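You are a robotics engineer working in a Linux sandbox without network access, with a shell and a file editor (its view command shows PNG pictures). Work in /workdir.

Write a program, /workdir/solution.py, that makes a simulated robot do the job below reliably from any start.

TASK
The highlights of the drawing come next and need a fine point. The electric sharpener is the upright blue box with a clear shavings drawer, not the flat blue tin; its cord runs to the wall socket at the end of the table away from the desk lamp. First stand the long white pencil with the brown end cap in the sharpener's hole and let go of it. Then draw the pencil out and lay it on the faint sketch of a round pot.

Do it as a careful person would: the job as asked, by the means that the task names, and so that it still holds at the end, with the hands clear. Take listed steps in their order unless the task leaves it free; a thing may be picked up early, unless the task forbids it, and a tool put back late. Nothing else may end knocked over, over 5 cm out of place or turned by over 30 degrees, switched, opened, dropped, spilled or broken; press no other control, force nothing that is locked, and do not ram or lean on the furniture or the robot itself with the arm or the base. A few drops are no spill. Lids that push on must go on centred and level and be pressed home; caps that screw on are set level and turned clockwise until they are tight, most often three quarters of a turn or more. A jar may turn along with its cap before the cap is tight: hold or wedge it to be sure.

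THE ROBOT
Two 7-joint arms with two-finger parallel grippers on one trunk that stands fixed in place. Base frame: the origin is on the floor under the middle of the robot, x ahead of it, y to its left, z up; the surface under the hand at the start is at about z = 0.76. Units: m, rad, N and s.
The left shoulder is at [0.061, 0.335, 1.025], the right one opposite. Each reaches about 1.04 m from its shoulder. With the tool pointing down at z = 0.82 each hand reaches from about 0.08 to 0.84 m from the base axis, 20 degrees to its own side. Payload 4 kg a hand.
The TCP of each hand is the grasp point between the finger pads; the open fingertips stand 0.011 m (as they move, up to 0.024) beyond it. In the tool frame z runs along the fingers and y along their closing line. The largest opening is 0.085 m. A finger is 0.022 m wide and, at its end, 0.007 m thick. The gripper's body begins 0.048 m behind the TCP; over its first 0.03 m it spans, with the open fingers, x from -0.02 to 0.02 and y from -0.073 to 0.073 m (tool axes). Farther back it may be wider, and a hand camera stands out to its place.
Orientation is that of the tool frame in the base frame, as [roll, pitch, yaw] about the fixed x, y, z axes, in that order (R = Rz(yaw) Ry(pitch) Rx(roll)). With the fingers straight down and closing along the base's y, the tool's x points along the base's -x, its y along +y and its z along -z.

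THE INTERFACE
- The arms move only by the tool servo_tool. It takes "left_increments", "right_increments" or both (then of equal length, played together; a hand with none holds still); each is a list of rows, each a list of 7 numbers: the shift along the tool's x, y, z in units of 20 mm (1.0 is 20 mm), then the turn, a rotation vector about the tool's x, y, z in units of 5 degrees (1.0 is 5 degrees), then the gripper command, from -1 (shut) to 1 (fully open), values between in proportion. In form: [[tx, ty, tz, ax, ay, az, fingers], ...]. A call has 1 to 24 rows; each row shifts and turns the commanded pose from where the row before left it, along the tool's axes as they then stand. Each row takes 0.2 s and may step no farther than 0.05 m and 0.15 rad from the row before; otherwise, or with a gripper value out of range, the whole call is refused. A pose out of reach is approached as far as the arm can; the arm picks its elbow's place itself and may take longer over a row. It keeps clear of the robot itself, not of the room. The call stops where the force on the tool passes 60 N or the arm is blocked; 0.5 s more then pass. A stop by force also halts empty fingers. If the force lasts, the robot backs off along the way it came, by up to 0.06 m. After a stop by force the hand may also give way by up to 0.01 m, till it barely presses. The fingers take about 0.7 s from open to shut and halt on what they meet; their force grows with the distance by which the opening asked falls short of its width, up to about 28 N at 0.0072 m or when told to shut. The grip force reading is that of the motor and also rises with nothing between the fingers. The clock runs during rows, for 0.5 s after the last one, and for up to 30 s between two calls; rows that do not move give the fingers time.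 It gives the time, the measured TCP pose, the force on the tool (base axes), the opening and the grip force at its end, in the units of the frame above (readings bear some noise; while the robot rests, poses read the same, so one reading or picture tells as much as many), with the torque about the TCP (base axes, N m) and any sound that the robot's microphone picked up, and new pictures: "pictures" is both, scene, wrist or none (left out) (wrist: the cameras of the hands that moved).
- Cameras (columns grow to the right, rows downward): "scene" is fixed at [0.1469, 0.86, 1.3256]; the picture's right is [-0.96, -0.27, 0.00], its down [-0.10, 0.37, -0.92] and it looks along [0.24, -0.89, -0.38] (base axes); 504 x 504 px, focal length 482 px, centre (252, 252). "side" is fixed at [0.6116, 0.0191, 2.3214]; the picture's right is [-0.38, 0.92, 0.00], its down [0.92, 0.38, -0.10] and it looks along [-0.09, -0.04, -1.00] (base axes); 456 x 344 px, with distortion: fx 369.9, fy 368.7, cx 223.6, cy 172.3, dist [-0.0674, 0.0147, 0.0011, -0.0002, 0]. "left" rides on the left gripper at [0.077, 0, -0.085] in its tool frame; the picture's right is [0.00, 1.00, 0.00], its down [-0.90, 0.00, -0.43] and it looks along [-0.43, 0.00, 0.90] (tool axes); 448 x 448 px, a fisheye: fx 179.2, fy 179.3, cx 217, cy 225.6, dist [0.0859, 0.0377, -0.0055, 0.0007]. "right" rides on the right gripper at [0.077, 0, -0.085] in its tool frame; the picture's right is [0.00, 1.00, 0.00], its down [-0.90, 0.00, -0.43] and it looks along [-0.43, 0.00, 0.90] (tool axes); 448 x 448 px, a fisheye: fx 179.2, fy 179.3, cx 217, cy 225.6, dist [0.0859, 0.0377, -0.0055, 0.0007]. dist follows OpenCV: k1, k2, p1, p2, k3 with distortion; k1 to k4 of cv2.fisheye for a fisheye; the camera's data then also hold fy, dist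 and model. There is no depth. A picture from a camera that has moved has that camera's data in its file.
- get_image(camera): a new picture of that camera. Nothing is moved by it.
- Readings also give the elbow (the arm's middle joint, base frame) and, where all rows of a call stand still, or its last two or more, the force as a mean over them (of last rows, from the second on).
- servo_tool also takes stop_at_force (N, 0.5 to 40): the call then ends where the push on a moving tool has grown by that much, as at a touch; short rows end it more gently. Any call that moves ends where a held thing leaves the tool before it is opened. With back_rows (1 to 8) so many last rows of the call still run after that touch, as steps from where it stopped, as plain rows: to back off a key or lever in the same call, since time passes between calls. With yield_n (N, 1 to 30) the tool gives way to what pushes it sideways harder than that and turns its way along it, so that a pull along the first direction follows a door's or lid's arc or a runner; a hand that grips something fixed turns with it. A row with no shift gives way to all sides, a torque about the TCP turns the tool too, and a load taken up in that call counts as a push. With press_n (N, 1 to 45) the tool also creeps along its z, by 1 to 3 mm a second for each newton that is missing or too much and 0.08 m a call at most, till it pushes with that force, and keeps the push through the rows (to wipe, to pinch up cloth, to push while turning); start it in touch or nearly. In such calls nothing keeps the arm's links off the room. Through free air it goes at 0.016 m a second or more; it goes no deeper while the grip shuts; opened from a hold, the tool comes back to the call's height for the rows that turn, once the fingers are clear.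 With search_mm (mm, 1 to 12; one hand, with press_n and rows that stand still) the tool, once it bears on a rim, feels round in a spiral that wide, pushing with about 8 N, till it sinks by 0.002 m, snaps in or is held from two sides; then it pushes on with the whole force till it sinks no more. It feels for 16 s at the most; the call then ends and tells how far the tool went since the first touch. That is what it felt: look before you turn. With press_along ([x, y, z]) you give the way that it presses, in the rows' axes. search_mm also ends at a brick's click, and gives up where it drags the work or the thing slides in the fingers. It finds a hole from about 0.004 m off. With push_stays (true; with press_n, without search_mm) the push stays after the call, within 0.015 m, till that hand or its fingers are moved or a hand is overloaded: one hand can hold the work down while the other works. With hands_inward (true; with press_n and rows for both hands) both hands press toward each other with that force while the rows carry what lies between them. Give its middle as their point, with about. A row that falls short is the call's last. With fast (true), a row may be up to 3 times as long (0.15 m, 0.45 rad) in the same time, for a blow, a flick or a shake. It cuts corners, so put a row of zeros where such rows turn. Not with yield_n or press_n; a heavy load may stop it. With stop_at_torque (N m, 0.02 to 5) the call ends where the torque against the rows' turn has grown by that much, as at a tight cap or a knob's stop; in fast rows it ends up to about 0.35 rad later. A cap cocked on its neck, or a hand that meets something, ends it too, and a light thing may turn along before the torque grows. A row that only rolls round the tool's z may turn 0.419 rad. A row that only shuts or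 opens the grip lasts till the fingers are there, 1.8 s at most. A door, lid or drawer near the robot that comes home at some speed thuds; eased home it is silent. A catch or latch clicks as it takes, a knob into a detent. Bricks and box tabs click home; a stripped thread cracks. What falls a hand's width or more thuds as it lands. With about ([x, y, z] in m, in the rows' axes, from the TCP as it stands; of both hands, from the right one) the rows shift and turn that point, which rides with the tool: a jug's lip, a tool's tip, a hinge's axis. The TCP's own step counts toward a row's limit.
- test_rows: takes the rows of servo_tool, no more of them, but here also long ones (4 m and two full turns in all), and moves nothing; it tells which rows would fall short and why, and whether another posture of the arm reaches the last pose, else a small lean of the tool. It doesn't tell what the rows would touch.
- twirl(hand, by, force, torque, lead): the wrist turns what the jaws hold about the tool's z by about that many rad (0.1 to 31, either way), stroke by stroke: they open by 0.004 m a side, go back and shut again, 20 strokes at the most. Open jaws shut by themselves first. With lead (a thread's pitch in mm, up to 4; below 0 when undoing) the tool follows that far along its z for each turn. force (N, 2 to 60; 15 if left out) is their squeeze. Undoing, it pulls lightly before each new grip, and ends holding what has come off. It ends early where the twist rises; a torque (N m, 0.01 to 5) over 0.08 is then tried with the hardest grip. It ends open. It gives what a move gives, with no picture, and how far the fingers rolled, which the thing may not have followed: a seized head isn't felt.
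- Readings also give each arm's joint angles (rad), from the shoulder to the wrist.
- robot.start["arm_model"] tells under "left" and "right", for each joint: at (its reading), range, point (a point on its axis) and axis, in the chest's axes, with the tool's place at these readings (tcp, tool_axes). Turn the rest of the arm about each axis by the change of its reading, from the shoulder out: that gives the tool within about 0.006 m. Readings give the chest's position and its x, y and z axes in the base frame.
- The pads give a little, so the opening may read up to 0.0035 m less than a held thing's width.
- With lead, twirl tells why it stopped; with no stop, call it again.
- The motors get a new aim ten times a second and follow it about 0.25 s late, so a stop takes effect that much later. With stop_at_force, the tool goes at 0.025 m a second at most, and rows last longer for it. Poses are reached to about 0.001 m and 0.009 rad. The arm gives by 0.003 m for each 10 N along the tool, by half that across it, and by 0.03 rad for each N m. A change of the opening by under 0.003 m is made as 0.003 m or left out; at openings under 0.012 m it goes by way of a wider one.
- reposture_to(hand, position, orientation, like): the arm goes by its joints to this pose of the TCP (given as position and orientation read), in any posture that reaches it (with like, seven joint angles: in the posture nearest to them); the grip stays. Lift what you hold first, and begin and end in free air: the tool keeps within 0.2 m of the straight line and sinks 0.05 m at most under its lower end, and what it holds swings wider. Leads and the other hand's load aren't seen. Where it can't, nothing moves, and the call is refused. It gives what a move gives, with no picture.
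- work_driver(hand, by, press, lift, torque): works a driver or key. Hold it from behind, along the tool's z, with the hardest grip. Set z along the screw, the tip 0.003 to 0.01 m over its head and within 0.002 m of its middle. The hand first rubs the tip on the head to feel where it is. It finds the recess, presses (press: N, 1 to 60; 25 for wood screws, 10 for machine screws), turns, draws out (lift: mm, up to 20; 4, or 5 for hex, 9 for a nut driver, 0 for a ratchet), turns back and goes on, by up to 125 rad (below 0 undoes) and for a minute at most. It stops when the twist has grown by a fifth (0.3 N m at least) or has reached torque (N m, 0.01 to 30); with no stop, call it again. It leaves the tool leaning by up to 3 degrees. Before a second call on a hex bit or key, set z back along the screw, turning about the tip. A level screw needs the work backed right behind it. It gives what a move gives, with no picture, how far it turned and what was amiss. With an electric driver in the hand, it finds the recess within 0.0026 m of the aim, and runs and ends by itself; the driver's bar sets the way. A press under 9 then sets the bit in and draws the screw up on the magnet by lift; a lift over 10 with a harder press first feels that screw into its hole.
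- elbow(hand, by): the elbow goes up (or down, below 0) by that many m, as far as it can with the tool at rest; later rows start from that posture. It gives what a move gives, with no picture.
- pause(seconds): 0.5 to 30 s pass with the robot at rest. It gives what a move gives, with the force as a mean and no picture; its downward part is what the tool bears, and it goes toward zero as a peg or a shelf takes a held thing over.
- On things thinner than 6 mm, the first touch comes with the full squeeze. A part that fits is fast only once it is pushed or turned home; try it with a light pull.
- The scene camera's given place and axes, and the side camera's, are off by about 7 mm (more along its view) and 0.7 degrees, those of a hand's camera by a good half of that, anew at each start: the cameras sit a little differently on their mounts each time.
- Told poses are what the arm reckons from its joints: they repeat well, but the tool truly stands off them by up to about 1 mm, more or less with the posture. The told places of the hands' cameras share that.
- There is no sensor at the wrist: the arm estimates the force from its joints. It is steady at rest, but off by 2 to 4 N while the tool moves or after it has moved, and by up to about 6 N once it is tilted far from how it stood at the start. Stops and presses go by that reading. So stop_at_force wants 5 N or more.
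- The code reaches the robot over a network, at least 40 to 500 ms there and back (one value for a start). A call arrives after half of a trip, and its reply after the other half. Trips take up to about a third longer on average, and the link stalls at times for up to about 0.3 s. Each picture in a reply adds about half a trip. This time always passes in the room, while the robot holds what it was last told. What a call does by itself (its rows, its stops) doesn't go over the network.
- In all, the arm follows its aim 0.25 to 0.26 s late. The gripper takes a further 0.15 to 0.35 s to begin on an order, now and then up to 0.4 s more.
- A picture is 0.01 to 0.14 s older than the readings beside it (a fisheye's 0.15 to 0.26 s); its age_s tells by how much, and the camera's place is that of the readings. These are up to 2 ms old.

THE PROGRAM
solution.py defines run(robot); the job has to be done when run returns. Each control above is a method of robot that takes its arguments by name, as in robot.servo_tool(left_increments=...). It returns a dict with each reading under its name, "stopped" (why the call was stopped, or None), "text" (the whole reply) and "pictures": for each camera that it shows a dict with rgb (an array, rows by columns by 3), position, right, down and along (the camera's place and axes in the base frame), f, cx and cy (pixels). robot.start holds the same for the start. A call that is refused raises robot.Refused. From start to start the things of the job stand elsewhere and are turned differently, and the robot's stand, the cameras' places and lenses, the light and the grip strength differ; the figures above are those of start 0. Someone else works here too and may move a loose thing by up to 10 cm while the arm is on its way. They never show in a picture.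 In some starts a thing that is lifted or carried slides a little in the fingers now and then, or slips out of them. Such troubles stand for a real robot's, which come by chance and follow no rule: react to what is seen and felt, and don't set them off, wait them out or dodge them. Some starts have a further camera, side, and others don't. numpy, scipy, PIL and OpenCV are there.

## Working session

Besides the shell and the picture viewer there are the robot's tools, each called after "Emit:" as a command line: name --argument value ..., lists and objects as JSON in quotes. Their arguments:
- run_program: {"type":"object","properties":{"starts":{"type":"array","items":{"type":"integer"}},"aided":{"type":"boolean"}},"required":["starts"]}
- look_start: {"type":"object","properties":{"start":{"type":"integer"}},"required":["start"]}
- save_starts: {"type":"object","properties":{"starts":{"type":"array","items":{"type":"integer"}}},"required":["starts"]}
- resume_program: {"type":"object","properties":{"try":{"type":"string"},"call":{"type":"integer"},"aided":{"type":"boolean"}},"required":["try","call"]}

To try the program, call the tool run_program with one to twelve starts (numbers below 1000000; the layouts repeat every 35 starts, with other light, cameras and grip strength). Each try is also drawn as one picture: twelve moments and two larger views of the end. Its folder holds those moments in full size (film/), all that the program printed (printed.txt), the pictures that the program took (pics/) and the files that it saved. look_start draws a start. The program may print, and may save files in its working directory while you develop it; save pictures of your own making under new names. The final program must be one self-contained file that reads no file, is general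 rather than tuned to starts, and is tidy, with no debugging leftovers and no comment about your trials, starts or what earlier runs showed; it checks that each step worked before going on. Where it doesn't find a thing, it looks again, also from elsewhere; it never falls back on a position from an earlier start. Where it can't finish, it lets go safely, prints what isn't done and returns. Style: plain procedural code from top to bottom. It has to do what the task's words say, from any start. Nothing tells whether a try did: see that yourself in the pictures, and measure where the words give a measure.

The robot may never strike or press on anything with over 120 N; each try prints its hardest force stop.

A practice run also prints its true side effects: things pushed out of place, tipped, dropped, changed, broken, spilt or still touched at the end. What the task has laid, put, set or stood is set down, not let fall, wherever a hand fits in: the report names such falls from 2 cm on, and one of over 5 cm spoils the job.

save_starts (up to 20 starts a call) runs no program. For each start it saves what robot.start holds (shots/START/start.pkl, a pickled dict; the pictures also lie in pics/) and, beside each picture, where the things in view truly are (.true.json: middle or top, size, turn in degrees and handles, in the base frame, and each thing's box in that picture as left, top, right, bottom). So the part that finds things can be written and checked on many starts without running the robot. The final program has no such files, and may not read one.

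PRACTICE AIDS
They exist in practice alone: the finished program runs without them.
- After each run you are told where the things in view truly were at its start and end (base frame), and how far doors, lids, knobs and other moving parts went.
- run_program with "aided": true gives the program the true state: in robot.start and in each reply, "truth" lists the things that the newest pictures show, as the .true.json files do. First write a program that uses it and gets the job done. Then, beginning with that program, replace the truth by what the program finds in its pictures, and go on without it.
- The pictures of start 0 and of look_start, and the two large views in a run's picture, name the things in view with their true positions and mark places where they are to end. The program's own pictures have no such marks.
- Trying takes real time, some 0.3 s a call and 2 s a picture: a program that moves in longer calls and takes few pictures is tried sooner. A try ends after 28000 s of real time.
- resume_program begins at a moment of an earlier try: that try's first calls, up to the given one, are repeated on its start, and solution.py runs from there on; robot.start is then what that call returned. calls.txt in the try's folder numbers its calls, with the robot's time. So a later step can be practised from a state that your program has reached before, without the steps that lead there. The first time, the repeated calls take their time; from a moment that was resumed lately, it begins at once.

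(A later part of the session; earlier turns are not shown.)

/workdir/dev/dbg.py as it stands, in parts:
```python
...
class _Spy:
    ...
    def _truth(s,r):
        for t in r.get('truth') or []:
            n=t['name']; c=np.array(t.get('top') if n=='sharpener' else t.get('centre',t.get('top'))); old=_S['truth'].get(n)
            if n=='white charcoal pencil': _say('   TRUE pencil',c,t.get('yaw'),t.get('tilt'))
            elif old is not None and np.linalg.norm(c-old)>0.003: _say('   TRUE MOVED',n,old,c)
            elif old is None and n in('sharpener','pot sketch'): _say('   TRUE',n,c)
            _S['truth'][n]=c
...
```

```bash
cd /workdir/dev && sed -i "s/elif old is not None and np.linalg.norm(c-old)>0.003:/elif old is not None and 'charcoal' not in n and np.linalg.norm(c-old)>0.004:/" dbg.py && cat > lg.py <<'EOF'
import sys,re
last=None; pic=''
for l in open('/workdir/runs/%s/log.txt'%sys.argv[1]):
    l=l.rstrip()
    if 'MOVED' in l and 'charcoal' in l: continue
    if l.startswith('  pic'): pic=l.split()[1]; continue
    if 'TRUE pencil' in l:
        if l==last: continue
        last=l
    if re.match(r'   (servo_|repost|pause)',l) and (len(sys.argv)<3) and 'stopped' not in l: continue
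    if re.match(r'   (servo_|repost|pause)',l) and (len(sys.argv)<3) and 'as much as was asked' in l: continue
    if l.startswith('>> repost'): continue
    print((l+(' #'+pic if l.startswith('==') else ''))[:230])
EOF
python3 lg.py 007_start0 | cut -c1-140; python3 lg.py 007_start2 | cut -c1-140 | sed -n 28,62p
```

```text
   TRUE pencil [ 0.255 -0.135  0.764] -4.0 0
   TRUE sharpener [ 0.886 -0.376  0.825]
   TRUE pot sketch [0.652 0.249 0.76 ]
== bare_spot [0.36  0.036 0.76 ] 0.0s #1
== fit_mount [ 0.007   0.0016  0.0004 -0.001  -0.0014 -0.007 ] 1.1s #5
>> find_pencil (right, left)
== lying_pencil None 1.8s #6
== lying_pencil None 1.4s #7
== lying_pencil None 1.5s #8
== lying_pencil None 1.4s #9
== lying_pencil None 1.6s #10
== lying_pencil None 1.9s #11
== lying_pencil None 2.1s #12
== lying_pencil None 1.4s #13
== lying_pencil None 1.6s #14
== lying_pencil None 1.6s #15
== lying_pencil None 1.5s #16
== lying_pencil None 1.9s #17
>> find_mouth (right)
== mouth_in [ 0.889 -0.377  0.867] 0.6s #18
== mouth_in [ 0.887 -0.377  0.867] 0.1s #19
== mouth_in [ 0.8868 -0.3774  0.867 ] 0.2s #19
== mouth_in [ 0.889 -0.376  0.867] 0.2s #20
== mouth_in [ 0.8888 -0.3762  0.867 ] 0.2s #20
== measure_mouth [ 0.8887 -0.3767  0.8651] 0.7s #20
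>> find_standing_pencil (right, [ 0.8887 -0.3767  0.8651])
== standing_pencil None 2.7s #22
>> let_go (right, [0.36  0.036 0.76 ])
>> let_go (left, [0.36  0.036 0.76 ])
>> find_pencil (right, left)
== lying_pencil None 1.8s #23
== lying_pencil None 1.3s #24
== lying_pencil None 1.8s #25
== lying_pencil None 1.5s #26
== lying_pencil None 1.3s #27
== lying_pencil None 1.2s #28
== lying_pencil None 1.6s #29
== lying_pencil None 1.3s #30
== lying_pencil None 1.3s #31
== lying_pencil [0.6325 0.0557 0.04  ] 1.4s #32
>> pick_up (right, [0.6325 0.0557 0.04  ], 0.053, 3.1416, 1.5708)
== lying_pencil None 1.3s #33
!! pick_up the pencil is not where it was seen
>> let_go (right, [0.36  0.036 0.76 ])
>> let_go (left, [0.36  0.036 0.76 ])
>> find_pencil (right, left)
== lying_pencil None 2.2s #34
== lying_pencil None 1.6s #35
== lying_pencil None 1.7s #36
== lying_pencil None 1.7s #37
== lying_pencil None 1.5s #38
== lying_pencil None 1.6s #39
== lying_pencil [ 0.2609 -0.1411  6.177 ] 1.8s #40
>> pick_up (right, [ 0.2609 -0.1411  6.177 ], 0.053, 3.1416, 1.5708)
== lying_pencil [ 0.2634 -0.1346  6.21  ] 1.2s #41
== lying_pencil [ 0.2586 -0.135   6.182 ] 1.5s #42
== touch_table True 0.0s #42
>> find_mouth (right)
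   TRUE pencil [ 0.635 -0.24   0.968] -180.0 44
== mouth_in [ 0.889 -0.377  0.867] 0.5s #43
   TRUE pencil [ 0.81  -0.453  0.965] 177.0 61
== mouth_in [ 0.887 -0.377  0.867] 0.1s #44
== mouth_in [ 0.8872 -0.3774  0.867 ] 0.2s #44
   TRUE pencil [ 0.818 -0.293  0.965] 177.0 61
== mouth_in [ 0.888 -0.378  0.867] 0.1s #45
== mouth_in [ 0.8882 -0.378   0.867 ] 0.2s #45
== measure_mouth [ 0.8873 -0.3776  0.8678] 0.7s #45
>> insert (right, [ 0.8873 -0.3776  0.8678])
   TRUE pencil [ 0.887 -0.378  0.979] 159.0 90
== held_pencil ([-0.1043  0.0018  0.0227], 0.026, pic) 0.0s #46
   TRUE pencil [ 0.887 -0.378  0.954] 161.0 90
== held_pencil ([-0.1037  0.0012  0.0225], 0.024, pic) 0.0s #47
   TRUE pencil [ 0.887 -0.377  0.953] 168.0 89
== held_pencil ([-0.104   0.0015  0.0227], 0.026, pic) 0.0s #48
== rim_shows True 0.0s #48
   TRUE pencil [ 0.887 -0.377  0.906] 175.0 89
== rim_shows True 0.0s #49
>> find_standing_pencil (right, [ 0.8873 -0.3776  0.8678])
   TRUE pencil [ 0.893 -0.377  0.906] 172.0 83
== standing_pencil ([ 0.9032 -0.3787  0.9879], [-0.1172  0.0079 -0.9931]) 3.6s #51
>> draw_out (right, [ 0.9032 -0.3787  0.9879], [-0.1172  0.0079 -0.9931])
>> find_sketch (left)
   TRUE pencil [ 0.578 -0.156  0.967] -163.0 51
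== sketch_in [0.656 0.246 0.76 ] 0.2s #52
>> set_down (right, [0.656 0.246 0.76 ])
== touch_table True 0.0s #52
   TRUE pencil [0.655 0.247 0.764] 64.0 0
== lying_pencil [0.6574 0.2489 1.12  ] 2.2s #53
>> find_sketch (left)
== sketch_in [0.656 0.246 0.76 ] 0.1s #54
== mouth_in [ 0.85  -0.311  0.867] 0.1s #14
== mouth_in [ 0.85   -0.3112  0.867 ] 0.1s #14
== measure_mouth [ 0.8501 -0.3112  0.867 ] 0.6s #14
>> insert (right, [ 0.8501 -0.3112  0.867 ])
   TRUE pencil [ 0.85  -0.31   0.972] -5.0 91
== held_pencil ([-0.1121 -0.0005  0.0208], 0.007, pic) 0.0s #15
   TRUE pencil [ 0.85  -0.31   0.955] -5.0 91
== held_pencil ([-0.1121 -0.0005  0.0211], 0.01, pic) 0.0s #16
   TRUE pencil [ 0.849 -0.312  0.956] -173.0 90
== held_pencil ([-0.1124 -0.0005  0.0211], 0.01, pic) 0.0s #17
== rim_shows True 0.0s #17
   TRUE pencil [ 0.85  -0.312  0.906] -25.0 91
== rim_shows True 0.0s #18
>> find_standing_pencil (right, [ 0.8501 -0.3112  0.867 ])
   TRUE pencil [ 0.85  -0.313  0.906] -2.0 91
== standing_pencil ([ 0.8474 -0.3115  0.988 ], [ 0.02    0.002  -0.9998]) 2.0s #20
>> draw_out (right, [ 0.8474 -0.3115  0.988 ], [ 0.02    0.002  -0.9998])
>> find_sketch (left)
   TRUE pencil [ 0.58  -0.156  0.967] -163.0 51
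== sketch_in [0.654 0.186 0.76 ] 0.1s #21
>> set_down (right, [0.654 0.186 0.76 ])
== touch_table True 0.0s #21
   TRUE pencil [0.653 0.186 0.764] 61.0 0
== lying_pencil None 2.2s #22
>> find_pencil (right, left)
== lying_pencil None 1.3s #23
== lying_pencil None 1.5s #24
== lying_pencil None 1.9s #25
== lying_pencil None 1.5s #26
== lying_pencil None 1.8s #27
== lying_pencil None 1.6s #28
== lying_pencil None 1.4s #29
== lying_pencil None 1.6s #30
== lying_pencil None 2.0s #31
== lying_pencil None 2.0s #32
```

```bash
cd /workdir; cat dev/final.py
```

```text
"""Stand the white pencil in the electric sharpener, let go, draw it out and lay it on the pot sketch.

The right hand does the job. The left hand watches the sheets, and takes over where the pencil
lies out of the right hand's reach. Lengths are in m, angles in rad, places in the base frame.
"""
from types import SimpleNamespace

import cv2
import numpy as np
from scipy.ndimage import gaussian_filter1d, minimum_filter1d
from scipy.optimize import least_squares
from scipy.spatial.transform import Rotation

UP = np.array([0.0, 0.0, 1.0])
DOWN = np.pi / 2                  # pitch of a tool that points straight down
TABLE = 0.76

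# The gripper, in its tool frame.
OPEN = 0.085
FINGERTIP = 0.0237                # beyond the TCP, with the fingers nearly shut
PINCH = 0.020                     # where the pencil's axis crosses the tool's z
WRIST = 0.3095                    # behind the TCP
CAMERA = np.array([0.077, 0.0, -0.085])

# The pencil. Places on it count from the end with the cap.
LENGTH, RADIUS = 0.162, 0.0036
BARREL_START, BARREL_END = 0.0203, 0.1435
GRIP_TO_INSERT, GRIP_TO_DRAW = 0.053, 0.037
SLANT = np.radians(30)            # of the grip that draws it out: gives the reach to the sketch

# The sharpener.
MOUTH_HEIGHT, HOLE_DEPTH = 0.867, 0.042

# Where a hand looks from: x, y towards its own side, z, pitch.
PARK = (0.48, 0.48, 1.08, 1.25)
TABLE_VIEWS = [(0.36, 0.10, 1.02, DOWN), (0.40, 0.33, 1.00, DOWN), (0.56, 0.03, 1.00, DOWN),
               (0.60, 0.30, 1.00, DOWN), (0.76, 0.30, 1.05, 1.1), (0.72, 0.02, 1.02, 1.1)]
SHARPENER_VIEWS = [(0.64, 0.24, 1.00, 0.8), (0.66, 0.40, 1.02, 0.8), (0.66, 0.06, 1.02, 0.8)]
SHEET_VIEWS = [PARK, (0.55, 0.28, 1.10, 1.3), (0.55, 0.62, 1.10, 1.3)]


class Setback(Exception):
    """A step did not work out."""


# ---------------------------------------------------------------- geometry

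def unit(v):
    return v / np.linalg.norm(v, axis=-1, keepdims=True)


def wrap(angle):
    return (angle + np.pi) % (2 * np.pi) - np.pi


def level(heading):
    return np.stack([np.cos(heading), np.sin(heading), np.zeros_like(heading)], -1)


def tool(heading, pitch):
    """Axes of a tool that points along the heading, pitched down, its fingers side by side."""
    z = level(heading) * np.cos(pitch) - UP * np.sin(pitch)
    x = level(heading) * np.sin(pitch) + UP * np.cos(pitch)
    return np.column_stack([x, np.cross(z, x), z])


def heading_of(axes):
    return np.arctan2(axes[0, 1], -axes[1, 1])


def bearing(hand, point):
    return np.arctan2(point[1] - hand.shoulder[1], point[0] - hand.shoulder[0])


def grid(centre, z, half, step):
    """A level square of points round the centre."""
    ticks = np.arange(-round(half / step), round(half / step) + 1) * step
    return np.stack(np.broadcast_arrays(centre[0] + ticks[:, None], centre[1] + ticks, z), -1)


def on_table(point, axes):
    """The TCP's place at which the fingertips touch the table and pinch at the point."""
    x, y, _ = point - PINCH * axes[:, 2]
    return np.array([x, y, TABLE - FINGERTIP * axes[2, 2] + 0.011 * abs(axes[2, 0])])


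def stretch(hand, position, axes):
    return np.linalg.norm(position - WRIST * axes[:, 2] - hand.shoulder)


def reaches(hand, position, axes):
    """Whether the hand gets there from above, clear of the other shoulder."""
    other_shoulder = hand.shoulder * [1, -1, 1]
    return (stretch(hand, position, axes) > 0.268
            and stretch(hand, position + 0.08 * UP, axes) < 0.715
            and np.linalg.norm((position - other_shoulder)[:2]) > 0.35)


# ---------------------------------------------------------------- motion

def new_hand(robot, name):
    side = 1 if name == "left" else -1
    hand = SimpleNamespace(robot=robot, name=name, side=side, reading=robot.start, opening=OPEN,
                           shoulder=np.array([0.061, 0.335 * side, 1.025]), mount=None, grip=None)
    hand.aim = pose(hand)
    return hand


def pose(hand):
    return (np.array(hand.reading[hand.name + "_position"]),
            Rotation.from_euler("xyz", hand.reading[hand.name + "_orientation"]).as_matrix())


def holds(hand):
    return hand.opening == 0 and 0.003 < hand.reading[hand.name + "_width"] < 0.011


def play(hand, steps, **stop):
    """Run steps of shift and turn with the present opening, till one of them is stopped."""
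    rows = [[*map(float, step), 2 * hand.opening / OPEN - 1] for step in steps]
    for first in range(0, len(rows), 24):
        hand.reading = hand.robot.servo_tool(**{hand.name + "_increments": rows[first:first + 24]}, **stop)
        if hand.reading["stopped"]:
            return


def fingers(hand, opening):
    hand.opening = opening
    play(hand, np.zeros((1, 6)))


def wrist_spin(hand, position, axes):
    """The roll that brings a large change of heading, the way round that the last joint allows."""
    turn = wrap(heading_of(axes) - heading_of(hand.aim[1]))
    if abs(turn) < 1.0:
        return 0.0
    joints = hand.reading[hand.name + "_joint angles"]
    swing = wrap(bearing(hand, position) - bearing(hand, hand.aim[0]))
    end = -hand.side * (joints[6] + joints[4] * np.cos(joints[5])) + turn - swing
    return end - wrap(end) - turn


def move(hand, position, axes, step=0.04, **stop):
    """Go in a straight line from the last commanded pose, and come to rest."""
    origin, first = hand.aim[0], Rotation.from_matrix(hand.aim[1])
    way, spin = position - origin, wrist_spin(hand, position, axes) * UP
    turn = (first.inv() * Rotation.from_matrix(axes) * Rotation.from_rotvec(-spin)).as_rotvec()
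    count = int(max(np.linalg.norm(way) / step, (np.linalg.norm(turn) + abs(spin[2])) / 0.13)) + 1
    shares = np.linspace(0, 1, count + 1)[:, None]
    frames = first * Rotation.from_rotvec(shares * turn) * Rotation.from_rotvec(shares * spin)
    steps = np.hstack([frames[:-1].inv().apply(way / count) / 0.02,
                       (frames[:-1].inv() * frames[1:]).as_rotvec() / np.radians(5)])
    play(hand, np.vstack([steps, np.zeros((2, 6))]), **stop)
    hand.aim = position, axes
    if hand.reading["stopped"] and stop:
        share = np.clip((pose(hand)[0] - origin) @ way / (way @ way), 0, 1)
        hand.aim = origin + share * way, axes
    elif hand.reading["stopped"]:
        hand.aim = pose(hand)
        raise Setback(hand.reading["stopped"])


def reposture(hand, position, axes):
    """Go by the joints to the pose, in the posture with the elbow on top."""
    towards = bearing(hand, position)
    like = [-hand.side * towards, 0.4, 0, 1.5, 0, 1.1, -hand.side * wrap(heading_of(axes) - towards)]
    hand.reading = hand.robot.reposture_to(
        hand=hand.name, position=position.tolist(),
        orientation=Rotation.from_matrix(axes).as_euler("xyz").tolist(), like=list(map(float, like)))
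    hand.aim = position, axes
    if hand.reading["stopped"]:
        hand.aim = pose(hand)
        raise Setback(hand.reading["stopped"])


def travel(hand, position, axes):
    """Move through free air and make sure of arriving, with the pencil if one is gripped."""
    move(hand, position, axes)
    reached, turned = pose(hand)
    if np.linalg.norm(reached - position) > 0.006 or Rotation.from_matrix(turned.T @ axes).magnitude() > 0.04:
        reposture(hand, position, axes)
    if hand.opening == 0 and not holds(hand):
        raise Setback("the pencil slipped out of the fingers")


def view_pose(hand, view):
    x, y, z, pitch = view
    return np.array([x, y * hand.side, z]), tool(0.0, pitch)


def rise(hand, height):
    position, axes = hand.aim
    if position[2] < height:
        move(hand, np.array([*position[:2], height]), axes, step=0.02)


def unwind(hand, view):
    """Take the empty hand to a view, open and in a plain posture."""
    position, axes = view_pose(hand, view)
    if np.linalg.norm(hand.aim[0] - position) < 0.001:
        return
    rise(hand, 0.98)
    hand.opening = OPEN
    try:
        reposture(hand, position, axes)
    except hand.robot.Refused:
        move(hand, position, axes)
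    fingers(hand, OPEN)


def touch_table(hand, position, axes):
    """Feel down to where the fingertips should meet the table; tell whether they got there."""
    move(hand, position + 0.006 * UP, axes, step=0.01, stop_at_force=10)
    for _ in range(2):
        move(hand, position - 0.006 * UP, axes, step=0.001, stop_at_force=5)
        if pose(hand)[0][2] < position[2] + 0.003:
            return True
    return False


# ---------------------------------------------------------------- cameras

def mounted(pic, mount):
    """The picture with its camera's place and axes, corrected by the mount's shift and turn."""
    axes = np.column_stack([pic["right"], pic["down"], pic["along"]])
    return dict(pic, rgb=pic["rgb"].astype(np.float32), origin=pic["position"] + axes @ mount[:3],
                axes=axes @ Rotation.from_rotvec(mount[3:]).as_matrix())


def look(hand):
    pic = hand.robot.get_image(camera=hand.name)["pictures"][hand.name]
    return mounted(pic, np.zeros(6) if hand.mount is None else hand.mount)


def fisheye(pic, angle):
    return angle * np.polyval([*pic["dist"][::-1], 1.0], angle ** 2)


def project(pic, points):
    x, y, z = np.moveaxis((points - pic["origin"]) @ pic["axes"], -1, 0)
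    off_axis = np.maximum(np.hypot(x, y), 1e-9)
    scale = fisheye(pic, np.minimum(np.arctan2(off_axis, z), 1.6)) / off_axis
    return np.stack([pic["cx"] + pic["f"] * x * scale, pic["cy"] + pic["fy"] * y * scale], -1)


def table_points(pic, pixels):
    x, y = ((pixels - [pic["cx"], pic["cy"]]) / [pic["f"], pic["fy"]]).T
    off_axis, angles = np.maximum(np.hypot(x, y), 1e-9), np.linspace(0, 1.5, 600)
    angle = np.interp(off_axis, fisheye(pic, angles), angles)
    rays = np.c_[x / off_axis * np.sin(angle), y / off_axis * np.sin(angle), np.cos(angle)] @ pic["axes"].T
    return pic["origin"] + rays * (TABLE - pic["origin"][2]) / rays[:, 2:]


def colours(pic, points):
    """What the picture shows at each point of an array of points."""
    pixels = project(pic, points).astype(np.float32).reshape(-1, points.shape[-2], 2)
    parts = np.array_split(pixels, len(pixels) // 30000 + 1)
    return np.vstack([cv2.remap(pic["rgb"], part, None, cv2.INTER_LINEAR) for part in parts]).reshape(points.shape)


def fit_mount(pics):
    """The camera's shift and turn on its mount that make the views of the table agree."""
    points = grid(pics[0]["origin"], TABLE, 0.36, 0.0015)
    maps, masks = [], []
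    for pic in pics:
        grey = np.log(colours(pic, points).mean(-1) + 20)
        maps.append(np.clip(128 + 200 * (grey - cv2.GaussianBlur(grey, (0, 0), 10)), 0, 255).astype(np.uint8))
        u, v = np.moveaxis((project(pic, points) - [pic["cx"], pic["cy"]]) / pic["f"], -1, 0)
        above_fingers = (np.hypot(u, v) < 1.13) & (v < 0.05)
        masks.append(cv2.erode(above_fingers.astype(np.uint8), np.ones((25, 25)), borderValue=0))
    matches = []
    for i, j in zip(*np.tril_indices(len(pics), -1)):
        corners = cv2.goodFeaturesToTrack(cv2.GaussianBlur(maps[i], (0, 0), 1.5), 80, 0.03, 10,
                                          mask=masks[i] & masks[j], blockSize=9)
        if corners is None:
            continue
        twins, found, _ = cv2.calcOpticalFlowPyrLK(maps[i], maps[j], corners, None, winSize=(21, 21), maxLevel=2)
        pixels = [project(pics[k], points[0, 0] + 0.0015 * np.pad(cells[found > 0][:, ::-1], ((0, 0), (0, 1))))
                  for k, cells in ((i, corners), (j, twins))]
        matches.append((i, j, *pixels))
    if sum(len(match[2]) for match in matches) < 40:
        return None

    def misfit(mount):
        views = [mounted(pic, mount) for pic in pics]
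        return np.concatenate([(project(views[j], table_points(views[i], a)) - b).ravel() for i, j, a, b in matches])

    fit = least_squares(misfit, np.zeros(6), loss="soft_l1", f_scale=0.2, x_scale=0.003)
    return fit.x if np.median(abs(fit.fun)) < 0.6 else None


def calibrate(hand):
    """Swing the hand about its camera, over the table, to learn how the camera sits."""
    if hand.mount is not None:
        return
    for station in ([0.58, 0.17 * hand.side, 1.04], [0.62, 0.26 * hand.side, 1.06]):
        pics = []
        for heading, pitch in ((0.3, DOWN), (1.8, DOWN), (-1.2, DOWN), (0.0, 0.8)):
            axes = tool(-hand.side * heading, pitch)
            travel(hand, station - axes @ CAMERA, axes)
            pics.append(look(hand))
        hand.mount = fit_mount(pics)
        if hand.mount is not None:
            return
    raise Setback(f"the {hand.name} camera could not be calibrated")


# ---------------------------------------------------------------- seeing

def pencil_marks(pic, places, samples):
    """For lying pencils (x, y, yaw): how clearly each mark of the white pencil shows, on a common scale."""
    zones = np.array([[-0.010, -0.001], [0.001, 0.019], [0.022, 0.034], [0.065, 0.09], [0.09, 0.115], [0.115, 0.14]])
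    stations = np.linspace(*zones.T, 2 * samples + 1)[1::2].T.reshape(-1, 1) - LENGTH / 2
    centres = np.c_[places[:, :2], np.full(len(places), TABLE + RADIUS)][:, None]
    axes = level(places[:, 2:])
    across = unit(np.cross(axes, centres - pic["origin"]))
    left, one, other, right = (
        colours(pic, centres + stations * axes + offset * across).reshape(-1, len(zones), samples, 3).mean(2)
        for offset in (-0.0075, -0.0018, 0.0018, 0.0075))
    light = np.maximum(left, right)[..., 0].mean(1) + 10
    middle, ground = (one + other) / 2, (left + right)[..., 0] / 2
    beyond, cap, neck = middle[:, 0], middle[:, 1], middle[:, 2]
    white_barrel = np.minimum(one, other)[:, 2:].min((1, 2)) - 0.35 * light
    dark_cap = np.minimum(neck[:, 0], ground[:, 1]) - np.maximum(one, other)[:, 1, 0]
    brown_cap = cap[:, 0] - cap[:, 2]
    cap_ends = abs(beyond - cap).max(1)
    thin_barrel = (abs(2 * middle - left - right) - abs(left - right)).max(2)[:, 3:].min(1) / 2
    marks = np.c_[white_barrel, dark_cap, brown_cap, cap_ends, thin_barrel] / light[:, None]
    return marks / [0.16, 0.13, 0.10, 0.15, 0.07] * (ground[:, 2:5].min(1, keepdims=True) > 75)


def lying_pencil(pic, around, half, least=0.8):
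    """(x, y, yaw from cap to point) of the white pencil in a square of the table, or None."""
    def likeness(places, samples):
        return pencil_marks(pic, places, samples).clip(0.001, 4).prod(1)

    points = grid(around, TABLE + RADIUS, half, 0.002)
    red, _, blue = np.moveaxis(colours(pic, points), -1, 0)
    disc = cv2.getStructuringElement(cv2.MORPH_ELLIPSE, (9, 9))
    cap_like = np.min([cv2.morphologyEx(red, cv2.MORPH_BLACKHAT, disc),
                       cv2.dilate(blue, disc, iterations=2) - blue, red - blue], 0)
    cap_like *= cap_like == cv2.dilate(cap_like, np.ones((2, 2)))
    caps = points.reshape(-1, 3)[np.argsort(-cap_like.ravel())[:400]]
    yaws = np.arange(0, 2 * np.pi, 0.04)
    guesses = caps[:, None] + (LENGTH / 2 - 0.01) * level(yaws)
    guesses[..., 2] = yaws
    scores = likeness(guesses.reshape(-1, 3), 2).reshape(len(caps), -1)
< truncated lines 349-398 >
...     across = unit(np.cross(axes, caps - pic["origin"]))
        facing = np.cross(axes, across)
        lines = [caps + stations[:, None] * axes + RADIUS * (np.cos(a) * facing + np.sin(a) * across)
                 for a in (-0.7, 0.0, 0.7)]
        misfits.append(np.hstack([np.log((colours(pic, line) + 5) / tints) for line in lines]).std(1).mean(1))
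    best = np.argmin(np.sum(misfits, 0))
    return (caps[best, 0], axes[best, 0]) if np.mean(misfits, 0)[best] < 0.29 else None


def tealness(rgb):
    return (rgb[..., 1:].min(-1) - rgb[..., 0]) / (rgb.max(-1) + 20)


def mouth_in(pic, around, half, step):
    """The sharpener's mouth (a light ring in a dark ring in a teal dome) in a square, or None."""
    points = grid(around, MOUTH_HEIGHT, half + 0.032, step)
    rgb = colours(pic, points)
    distance = np.linalg.norm(grid([0, 0], 0, 0.032, step), axis=-1)

    def ring(image, radius, width):
        weights = np.exp(-((distance - radius) / width) ** 2)
        return cv2.filter2D(image, -1, weights / weights.sum())

    red, green, _ = np.moveaxis(np.log(rgb + 20), -1, 0)
    inner_edge = ring(red, 0.011, 0.002) - ring(red, 0.015, 0.002)
    outer_edge = ring(green, 0.026, 0.003) - ring(green, 0.018, 0.002)
    dome = ring(tealness(rgb).clip(0), 0.026, 0.003)
    inside = abs(points[..., :2] - around[:2]).max(-1) <= half
    score = inner_edge * (outer_edge > 0.25) * (dome > 0.04) * inside
    return points.reshape(-1, 3)[score.argmax()] if score.max() > 0.12 else None


def rim_shows(pic, mouth, heading):
    """Whether the dark ring meets the dome where it should, on that side of the mouth."""
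    spokes = level(heading + np.linspace(-0.4, 0.4, 9))
    ring, dome = colours(pic, mouth + np.array([0.018, 0.0245])[:, None, None] * spokes)
    return np.any((tealness(dome) - tealness(ring) > 0.05) & (dome[:, 1] > 1.2 * ring[:, 1]))


def sketch_in(pic):
    """The middle of the A4 sheet whose drawing is faint, neither dark nor missing, or None."""
    points = grid([0.65, 0.25], TABLE, 0.65, 0.002)
    rgb = colours(pic, points)
    paper = ((rgb[..., 2] > 0.7 * rgb[..., 0]) & (rgb[..., 2] > 90)).astype(np.uint8)
    paper = cv2.morphologyEx(paper, cv2.MORPH_OPEN, np.ones((5, 5)))
    grey = cv2.GaussianBlur(rgb.mean(-1), (0, 0), 1) + 1
    ink = 1 - grey / cv2.morphologyEx(grey, cv2.MORPH_CLOSE, np.ones((21, 21)))
    sheets = []
    for outline in cv2.findContours(paper, cv2.RETR_EXTERNAL, cv2.CHAIN_APPROX_SIMPLE)[0]:
        middle, size, turn = cv2.minAreaRect(outline)
        if abs(0.002 * np.sort(size) - [0.21, 0.297]).max() < 0.03:
            corners = cv2.boxPoints((middle, np.subtract(size, 16), turn)).astype(np.int32)
            strength = np.percentile(ink[cv2.fillConvexPoly(np.zeros_like(paper), corners, 1) > 0], 96)
            if 0.03 < strength < 0.22:
                sheets.append((strength, points[round(middle[1]), round(middle[0])]))
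    return max(sheets, key=lambda sheet: sheet[0])[1] if sheets else None


def bare_spot(pic):
    """The place between the arms with the most bare wood round it."""
    points = grid([0.40, 0.0], TABLE, 0.24, 0.004)
    rgb = colours(pic, points)
    wood = (rgb[..., 2] < 0.5 * rgb[..., 0]) & (rgb[..., 0] > 80)
    room = cv2.distanceTransform(wood.astype(np.uint8), cv2.DIST_L2, 5)
    near = (abs(points[..., :2] - [0.40, 0.0]) < [0.07, 0.12]).all(-1)
    return points.reshape(-1, 3)[np.argmax(room * near)]


# ---------------------------------------------------------------- looking about

def find_pencil(right, left):
    """Search the table with one hand after the other."""
    for hand, other in ((right, left), (left, right)):
        unwind(other, PARK)
        unwind(hand, TABLE_VIEWS[0])
        for view in TABLE_VIEWS:
            travel(hand, *view_pose(hand, view))
            pic = look(hand)
            pencil = lying_pencil(pic, pic["origin"], 0.36, least=1.25)
            if pencil is not None:
                return pencil
    unwind(left, PARK)
    return None


def find_sketch(left):
    for view in SHEET_VIEWS:
        unwind(left, view)
        sketch = sketch_in(look(left))
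        if sketch is not None:
            break
    unwind(left, PARK)
    if sketch is None:
        raise Setback("the pot sketch was not found")
    return sketch


def measure_mouth(hand, mouth):
    """Fix the mouth by close views from two sides, anew if it is not where it was expected."""
    for _ in range(3):
        heading, rays = bearing(hand, mouth), []
        for side in (-0.08, 0.08):
            travel(hand, mouth + 0.13 * UP - 0.08 * level(heading) + side * level(heading + np.pi / 2),
                   tool(heading, 0.5))
            pic = look(hand)
            seen = mouth_in(pic, mouth, 0.14, 0.001)
            seen = seen if seen is None else mouth_in(pic, seen, 0.002, 0.0002)
            if seen is not None:
                rays.append((seen, unit(seen - pic["origin"])))
        if not rays:
            return None
        expected, mouth = mouth, rays[-1][0]
        if len(rays) == 2 and max(np.linalg.norm(mouth - rays[0][0]) / 0.004, np.linalg.norm(mouth - expected) / 0.02) < 1:
            squares = [np.eye(3) - np.outer(ray, ray) for _, ray in rays]
            return np.linalg.solve(sum(squares), sum(square @ seen for square, (seen, _) in zip(squares, rays)))
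    return None


def find_mouth(hand):
    for view in SHARPENER_VIEWS:
        travel(hand, *view_pose(hand, view))
        mouth = mouth_in(look(hand), hand.aim[0] + [0.22, 0, 0], 0.32, 0.001)
        mouth = mouth if mouth is None else measure_mouth(hand, mouth)
        if mouth is not None:
            return mouth
    raise Setback("the sharpener's hole was not found")


def find_standing_pencil(hand, mouth):
    """Look at the hole, level and from above, for the pencil standing free in it."""
    heading, pics = bearing(hand, mouth), []
    for back, up, pitch in ((0.07, 0.067, 0.0), (0.04, 0.105, 0.5)):
        travel(hand, mouth - back * level(heading) + up * UP, tool(heading, pitch))
        pics.append(look(hand))
    return standing_pencil(pics, mouth)


# ---------------------------------------------------------------- handling the pencil

def picking_pose(pencil, station, turn, pitch):
    axes = tool(pencil[2] + turn, pitch)
    return on_table(np.array([*pencil[:2], TABLE]) + (station - LENGTH / 2) * level(pencil[2]), axes), axes


def laying_pose(hand, place, pitch, lead):
    """An easy pose that lays the pencil's middle, which is lead ahead of the pinch, on the place."""
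    options = []
    for heading in bearing(hand, place) + np.linspace(-2.8, 2.8, 29):
        axes = tool(heading, pitch)
        position = on_table(place - lead * level(heading), axes)
        if reaches(hand, position, axes):
            effort = abs(stretch(hand, position, axes) - 0.5) + 0.01 * abs(wrap(heading - heading_of(hand.aim[1])))
            options.append((effort, position, axes))
    return min(options, key=lambda option: option[0])[1:] if options else None


def pick_up(hand, pencil, station, turn, pitch):
    """Pinch the lying pencil at the station and lift it, looking again twice on the way down."""
    position, axes = picking_pose(pencil, station, turn, pitch)
    travel(hand, position + 0.18 * UP + 0.03 * unit(hand.shoulder - position) * (stretch(hand, position, axes) > 0.65), axes)
    for height, hand.opening, slack in ((0.075, OPEN, 0.025), (0.018, 0.026, 0.006)):
        move(hand, position + height * UP, axes)
        seen = lying_pencil(look(hand), pencil, 0.12)
        if seen is None or np.linalg.norm(seen[:2] - pencil[:2]) > slack:
            raise Setback("the pencil is not where it was seen")
        pencil = seen
        position, axes = picking_pose(pencil, station, turn, pitch)
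    move(hand, position + 0.012 * UP, axes)
    if not touch_table(hand, position, axes):
        raise Setback("the fingers did not get down to the pencil")
    fingers(hand, 0)
    hand.grip = pitch, (LENGTH / 2 - station) * np.cos(turn)
    if not holds(hand):
        raise Setback("the fingers missed the pencil")
    rise(hand, 0.88)


def set_down(hand, place):
    """Lay the held pencil on the place and let go; give where it is then seen to lie."""
    position, axes = laying_pose(hand, place, *hand.grip)
    travel(hand, np.array([0.48, 0.04 * hand.side, 0.95]), tool(heading_of(axes), DOWN))
    travel(hand, position + 0.08 * UP, axes)
    move(hand, position + 0.025 * UP, axes, step=0.02)
    if not touch_table(hand, position, axes) and pose(hand)[0][2] > position[2] + 0.01:
        raise Setback("something is in the way of laying the pencil down")
    move(hand, hand.aim[0] + 0.001 * UP, axes)
    fingers(hand, 0.026)
    move(hand, position + 0.04 * UP, axes, step=0.01)
    hand.opening = OPEN
    move(hand, position + 0.05 * UP - 0.04 * axes[:, 2], axes)
    return lying_pencil(look(hand), place, 0.16)


def shift(right, left, pencil, places):
    """Take the lying pencil to the first of the places that one hand can serve in one grip."""
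    for place in places:
        for pitch in (DOWN, 1.2, 0.9):
            for hand, other in ((right, left), (left, right)):
                for turn in (np.pi, 0.0):
                    if (reaches(hand, *picking_pose(pencil, LENGTH / 2, turn, pitch))
                            and laying_pose(hand, place, pitch, 0.0) is not None):
                        unwind(other, PARK)
                        unwind(hand, TABLE_VIEWS[0])
                        calibrate(hand)
                        pick_up(hand, pencil, LENGTH / 2, turn, pitch)
                        return set_down(hand, place)
    raise Setback("the pencil lies out of reach")


def insert(hand, mouth):
    """Lower the held pencil to the hole's floor and let go. If it does not go in, rise with it."""
    heading = bearing(hand, mouth)
    point, target = np.array([GRIP_TO_INSERT - LENGTH, 0, PINCH]), mouth + 0.007 * UP
    axes = tool(heading, 0.0)
    travel(hand, mouth + 0.028 * UP - axes @ point, axes)
    point[0] = held_pencil(hand)[0][0]
    move(hand, target - axes @ point, axes, step=0.005)
    for attempt in range(5):
        point, tilt, pic = held_pencil(hand)
        if abs(tilt) > 0.14 or abs(point[0] + LENGTH - GRIP_TO_INSERT) > 0.015:
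            raise Setback("the pencil has slid too far in the fingers")
        position, turned = pose(hand)
        error = target - position - turned @ point
        if np.linalg.norm(error) < 0.001:
            break
        aim = hand.aim[0] + axes @ point + error
        axes = tool(heading, tilt) if attempt == 0 else axes
        move(hand, aim - axes @ point, axes, step=0.004)
    if np.linalg.norm(error) < 0.002 and rim_shows(pic, mouth, heading):
        floor = hand.aim[0] - (0.007 + HOLE_DEPTH) * UP
        move(hand, floor + 0.004 * UP, axes, step=0.002, stop_at_force=6)
        if pose(hand)[0][2] < floor[2] + 0.007:
            move(hand, floor - 0.008 * UP, axes, step=0.001, stop_at_force=5)
            if abs(pose(hand)[0][2] - floor[2]) < 0.006 and rim_shows(look(hand), mouth, heading + np.pi):
                fingers(hand, OPEN)
                hand.reading = hand.robot.pause(seconds=2)
                return
    rise(hand, mouth[2] + 0.14)


def draw_out(hand, cap, axis):
    """Take the standing pencil with a slanted grip and pull it out along its length."""
    ahead = level(bearing(hand, cap))
    ahead = unit(ahead - axis * (ahead @ axis))
    z = ahead * np.cos(SLANT) + axis * np.sin(SLANT)
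    x = ahead * np.sin(SLANT) - axis * np.cos(SLANT)
    axes = np.column_stack([x, np.cross(z, x), z])
    position = cap + GRIP_TO_DRAW * axis - (PINCH - 0.0015) * z
    hand.opening = 0.03
    move(hand, position - 0.03 * z, axes)
    move(hand, position, axes, step=0.01)
    fingers(hand, 0)
    hand.grip = DOWN + SLANT, GRIP_TO_DRAW - LENGTH / 2
    if not holds(hand):
        raise Setback("the fingers missed the standing pencil")
    move(hand, position - (HOLE_DEPTH + 0.03) * axis, axes, step=0.005)
    travel(hand, np.array([0.6, 0.15 * hand.side, 1.02]), tool(-0.3 * hand.side, 1.2))


def let_go(hand, spot):
    """Put down on the bare spot whatever the hand holds, and get it up and away."""
    try:
        if holds(hand):
            rise(hand, 1.0)
            set_down(hand, spot)
        elif hand.opening == 0:
            fingers(hand, 0.026)
        unwind(hand, PARK)
    except (Setback, hand.robot.Refused) as trouble:
        print("Setback:", trouble)


# ---------------------------------------------------------------- the job

def run(robot):
    left, right = new_hand(robot, "left"), new_hand(robot, "right")
    unwind(left, PARK)
    unwind(right, TABLE_VIEWS[0])
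    spot = bare_spot(look(right))
    pencil = mouth = None             # where the pencil lies; the hole in which it may stand
    stood, setbacks = False, 0

    for _ in range(24):
        try:
            calibrate(right)
            if holds(right) and not stood:
                mouth = find_mouth(right)
                insert(right, mouth)
            elif mouth is not None:
                standing = find_standing_pencil(right, mouth)
                if standing is None:
                    mouth = None
                    raise Setback("the pencil does not stand in the hole")
                stood = True
                draw_out(right, *standing)
                mouth, sketch = None, find_sketch(left)
                pencil = set_down(right, sketch if laying_pose(right, sketch, *right.grip) else spot)
            elif pencil is None:
                pencil = find_pencil(right, left)
                if pencil is None:
                    mouth = find_mouth(right)
            elif stood:
                unwind(left, PARK)
                unwind(right, PARK)
                sketch = find_sketch(left)
                if np.linalg.norm(pencil[:2] - sketch[:2]) < 0.04:
                    print("Done: the pencil stood in the sharpener and now lies on the pot sketch.")
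                    return
                pencil = shift(right, left, pencil, [sketch, spot])
            elif reaches(right, *picking_pose(pencil, GRIP_TO_INSERT, np.pi, DOWN)):
                unwind(left, PARK)
                pick_up(right, pencil, GRIP_TO_INSERT, np.pi, DOWN)
                pencil = None
                travel(right, np.array([0.44, -0.1, 0.9]), tool(0.2, DOWN))
            else:
                pencil = shift(right, left, pencil, [spot])
        except (Setback, robot.Refused) as trouble:
            print("Setback:", trouble)
            pencil, setbacks = None, setbacks + 1
            for hand in (right, left):
                let_go(hand, spot)
            if setbacks == 6:
                break

    for hand in (right, left):
        let_go(hand, spot)
    print("Not done: the pencil was not laid on the pot sketch"
          + ("." if stood else ", nor seen standing in the sharpener."))
```

```bash
cd /workdir; cat dev/dbg.py; cat dev/build.sh; cat dev/vis.py; cat dev/t16.py; cat dev/lg.py; ls runs; ls shots
```

```text
# ======== practice-only logging ========
import pickle as _pk, time as _tm
np.set_printoptions(precision=4, suppress=True, linewidth=220)
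_L=[]; _S={'n':0,'truth':{},'r':None}
def _say(*a):
    _L.append(' '.join(map(str,a))); open('log.txt','w').write('\n'.join(_L)+'\n')
class _Spy:
    def __init__(s,r): s._r=r; s.start=r.start; s.Refused=r.Refused; s._truth(r.start)
    def _truth(s,r):
        for t in r.get('truth') or []:
            n=t['name']; c=np.array(t.get('top') if n=='sharpener' else t.get('centre',t.get('top'))); old=_S['truth'].get(n)
            if n=='white charcoal pencil': _say('   TRUE pencil',c,t.get('yaw'),t.get('tilt'))
            elif old is not None and 'charcoal' not in n and np.linalg.norm(c-old)>0.004: _say('   TRUE MOVED',n,old,c)
            elif old is None and n in('sharpener','pot sketch'): _say('   TRUE',n,c)
            _S['truth'][n]=c
    def __getattr__(s,name):
        f=getattr(s._r,name)
        def call(**k):
            try: r=f(**k)
            except s.Refused as e: _say('  REFUSED',name,e); raise
            if name=='get_image':
                _S['n']+=1; r['state']=_S['r']; _pk.dump(r,open('p%03d.pkl'%_S['n'],'wb')); _say('  pic',_S['n'],k['camera']); s._truth(r)
            else:
                _S['r']={a:b for a,b in r.items() if a not in('pictures','truth','arm_model')}
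                h=k.get('hand') or ('left' if 'left_increments' in k else 'right')
                _say('  ',name[:6],h[0],'t',r['time_s'],r[h+'_position'],'F',r[h+'_ft_force'],'w',r[h+'_width'],'q',np.round(r[h+'_joint angles'],2).tolist(),(r['stopped'] or '')[:110])
            return r
        return call
def _short(v):
    if isinstance(v,dict): return 'pic'
    if isinstance(v,(tuple,list)): return '('+', '.join(_short(x) for x in v)+')'
    if isinstance(v,SimpleNamespace): return v.name
    return str(np.round(v,4)) if isinstance(v,(np.ndarray,float)) and np.size(v)<8 else ('M' if isinstance(v,np.ndarray) else str(v))
def _wrap(n,entry):
    f=globals()[n]
    def g(*a,**k):
        if entry: _say('>>',n,_short(a))
        t=_tm.process_time()
        try: r=f(*a,**k)
        except Setback as e: _say('!!',n,e); raise
        if not entry: _say('==',n,_short(r),'%.1fs'%(_tm.process_time()-t))
        return r
    globals()[n]=g
for _n in 'fit_mount lying_pencil held_pencil standing_pencil mouth_in rim_shows sketch_in bare_spot measure_mouth touch_table'.split(): _wrap(_n,False)
for _n in 'find_pencil find_sketch find_mouth find_standing_pencil pick_up set_down shift insert draw_out let_go reposture'.split(): _wrap(_n,True)
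_run=run
def run(robot):
    _run(_Spy(robot)); print('time',_S['r']['time_s'])
#!/bin/sh
cd /workdir && cat dev/final.py $@ > solution.py && python3 -c "import ast;ast.parse(open('solution.py').read())" && echo built
import numpy as np, cv2, pickle, glob
from scipy.spatial.transform import Rotation as Rot
from scipy.optimize import least_squares
np.set_printoptions(precision=2,suppress=True,linewidth=200)
TABLE=0.76; UP=np.array([0,0,1.])
def corrected(pic, mount):
    axes=np.column_stack([pic['right'],pic['down'],pic['along']])
    return dict(pic, origin=pic['position']+axes@mount[:3], axes=axes@Rot.from_rotvec(mount[3:]).as_matrix())
def bend(pic, angle):
    return angle*np.polyval([*pic['dist'][::-1],1.0],angle**2)
def project(pic, points):
    x,y,z=np.moveaxis((points-pic['origin'])@pic['axes'],-1,0)
    r=np.maximum(np.hypot(x,y),1e-9); s=bend(pic,np.arctan2(r,z))/r
    return np.stack([pic['cx']+pic['f']*x*s,pic['cy']+pic['fy']*y*s],-1)
def rays(pic,px):
    x,y=(px[...,0]-pic['cx'])/pic['f'],(px[...,1]-pic['cy'])/pic['fy']
    r=np.maximum(np.hypot(x,y),1e-9); t=np.linspace(0,1.5,600); a=np.interp(r,bend(pic,t),t)
    return np.stack([x/r*np.sin(a),y/r*np.sin(a),np.cos(a)],-1)@pic['axes'].T
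def on_level(pic,px,z):
    d=rays(pic,px); return pic['origin']+d*((z-pic['origin'][2])/d[...,2:])
def sample(pic,points,img=None):
    px=project(pic,points).astype(np.float32)
    return cv2.remap(pic['rgb'].astype(np.float32) if img is None else img,px[...,0],px[...,1],cv2.INTER_CUBIC)
def grid(centre,half,res):
    t=np.arange(-round(half/res),round(half/res)+1)*res
    return np.asarray(centre)+np.stack([*np.meshgrid(t,t,indexing='ij'),np.zeros((len(t),len(t)))],-1)
def clear(pic,points):
    px=project(pic,points); u,v=px[...,0]-pic['cx'],px[...,1]-pic['cy']
    return (np.hypot(u,v)<1.13*pic['f'])&(v<0.05*pic['f'])
def L(run,name):
    r=pickle.load(open(f'/workdir/runs/{run}/{name}.pkl','rb')); p=list(r['pictures'].values())[0]
    p['truth']={t['name']:t for t in r.get('truth',[])}; p['state']=r.get('state'); return p
def calib(pics,verbose=False):
    views=[corrected(p,np.zeros(6)) for p in pics]
    pts=grid([*views[0]['origin'][:2],TABLE],0.36,0.0015)
    maps=[];masks=[]
    for v in views:
        g=np.log(sample(v,pts).clip(0).mean(-1)+20); g=g-cv2.GaussianBlur(g,(0,0),10)
        maps.append(np.clip(128+200*g,0,255).astype(np.uint8))
        masks.append(cv2.erode(clear(v,pts).astype(np.uint8),np.ones((25,25),np.uint8),borderValue=0))
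    pairs=[]
    for i in range(len(views)):
        for j in range(i):
            a=cv2.goodFeaturesToTrack(cv2.GaussianBlur(maps[i],(0,0),1.5),80,0.03,10,mask=masks[i]&masks[j],blockSize=9)
            if a is None: continue
            b,ok,_=cv2.calcOpticalFlowPyrLK(maps[i],maps[j],a,None,winSize=(21,21),maxLevel=2)
            ok=ok.ravel()>0
            w=[project(views[k],pts[0,0]+np.c_[q[ok,0,::-1]*0.0015,np.zeros(ok.sum())]) for k,q in((i,a),(j,b))]
            pairs.append((i,j,*w))
    def misfit(m):
        v=[corrected(p,m) for p in pics]
        return np.concatenate([(project(v[j],on_level(v[i],a,TABLE))-b).ravel() for i,j,a,b in pairs])
    fit=least_squares(misfit,np.zeros(6),loss='soft_l1',f_scale=0.2,x_scale=0.003)
    if verbose: print([len(p[2]) for p in pairs],'median resid',np.median(abs(fit.fun)).round(3),'before',np.median(abs(misfit(np.zeros(6)))).round(2),fit.x*1000)
    return fit.x
RUNS=sorted(x.split('/')[-1] for x in glob.glob('/workdir/runs/00[56]_start*'))
import os
def mount(run):
    f=f'/workdir/runs/{run}/mount.npy'
    if not os.path.exists(f): np.save(f,calib([L(run,'b_cal%d'%i) for i in range(4)],True))
    return np.load(f)
def tpose(p,hand='right'):
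    s=p['state']; return np.array(s[hand+'_position']),Rot.from_euler('xyz',s[hand+'_orientation']).as_matrix()
import vis, final as F, numpy as np, cv2
from multiprocessing import Pool
np.set_printoptions(precision=2,suppress=True,linewidth=200)
def strip(p,x):
    u=F.level(x[2]); v=np.cross(F.UP,u); c=np.array([x[0],x[1],0.7636])
    b,a=np.meshgrid(np.arange(-0.03,0.03,0.0007),np.arange(-0.105,0.105,0.0007),indexing='ij')
    im=F.colours(p,c+a[...,None]*u+b[...,None]*v).clip(0,255).astype(np.uint8)[...,::-1].copy(); im[0]=0; im[:,0]=0
    return im
def one(run):
    out=[]
    for n in ['a_right','b_cal0','b_cal1','b_cal2','b_cal3','c_ring0','d_high0','d_mid0','d_low0','i_stand0','m_end','a_left','e_45']:
        p=F.mounted(vis.L(run,n),vis.mount(run)*('left' not in n)); r=F.lying_pencil(p,p['origin'],0.36)
        c=np.array(vis.L(run,'d_low0' if n[0]<'k' else 'm_end')['truth']['white charcoal pencil']['centre'])
        if r is not None:
            out.append((n,np.linalg.norm(r[:2]-c[:2])<0.015,r,F.pencil_marks(p,r[None],8)[0],strip(p,r)))
    return out
ims=[]
for run,res in zip(vis.RUNS,Pool(2).map(one,vis.RUNS)):
    print(run,' '.join('%s %.1f'%(n,m.min()) for n,ok,r,m,im in res if ok))
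    for n,ok,r,m,im in res:
        if not ok: print('   FALSE',n,r,m); ims.append(im)
while len(ims)%5: ims.append(0*ims[0])
cv2.imwrite('/workdir/view/z.png',np.vstack([np.hstack(ims[i:i+5]) for i in range(0,len(ims),5)]))
import sys,re
last=None; pic=''
for l in open('/workdir/runs/%s/log.txt'%sys.argv[1]):
    l=l.rstrip()
    if 'MOVED' in l and 'charcoal' in l: continue
    if l.startswith('  pic'): pic=l.split()[1]; continue
    if 'TRUE pencil' in l:
        if l==last: continue
        last=l
    if re.match(r'   (servo_|repost|pause)',l) and (len(sys.argv)<3) and 'stopped' not in l: continue
    if re.match(r'   (servo_|repost|pause)',l) and (len(sys.argv)<3) and 'as much as was asked' in l: continue
    if l.startswith('>> repost'): continue
    print((l+(' #'+pic if l.startswith('==') else ''))[:230])
002_start0
003_start0
004_start0
005_start1
005_start19
005_start4
006_start10
006_start11
006_start14
006_start3
006_start5
006_start7
006_start8
006_start9
007_start0
007_start12
007_start13
007_start2
0
1
10
11
12
13
14
15
16
17
18
19
2
3
4
5
6
7
8
9
```

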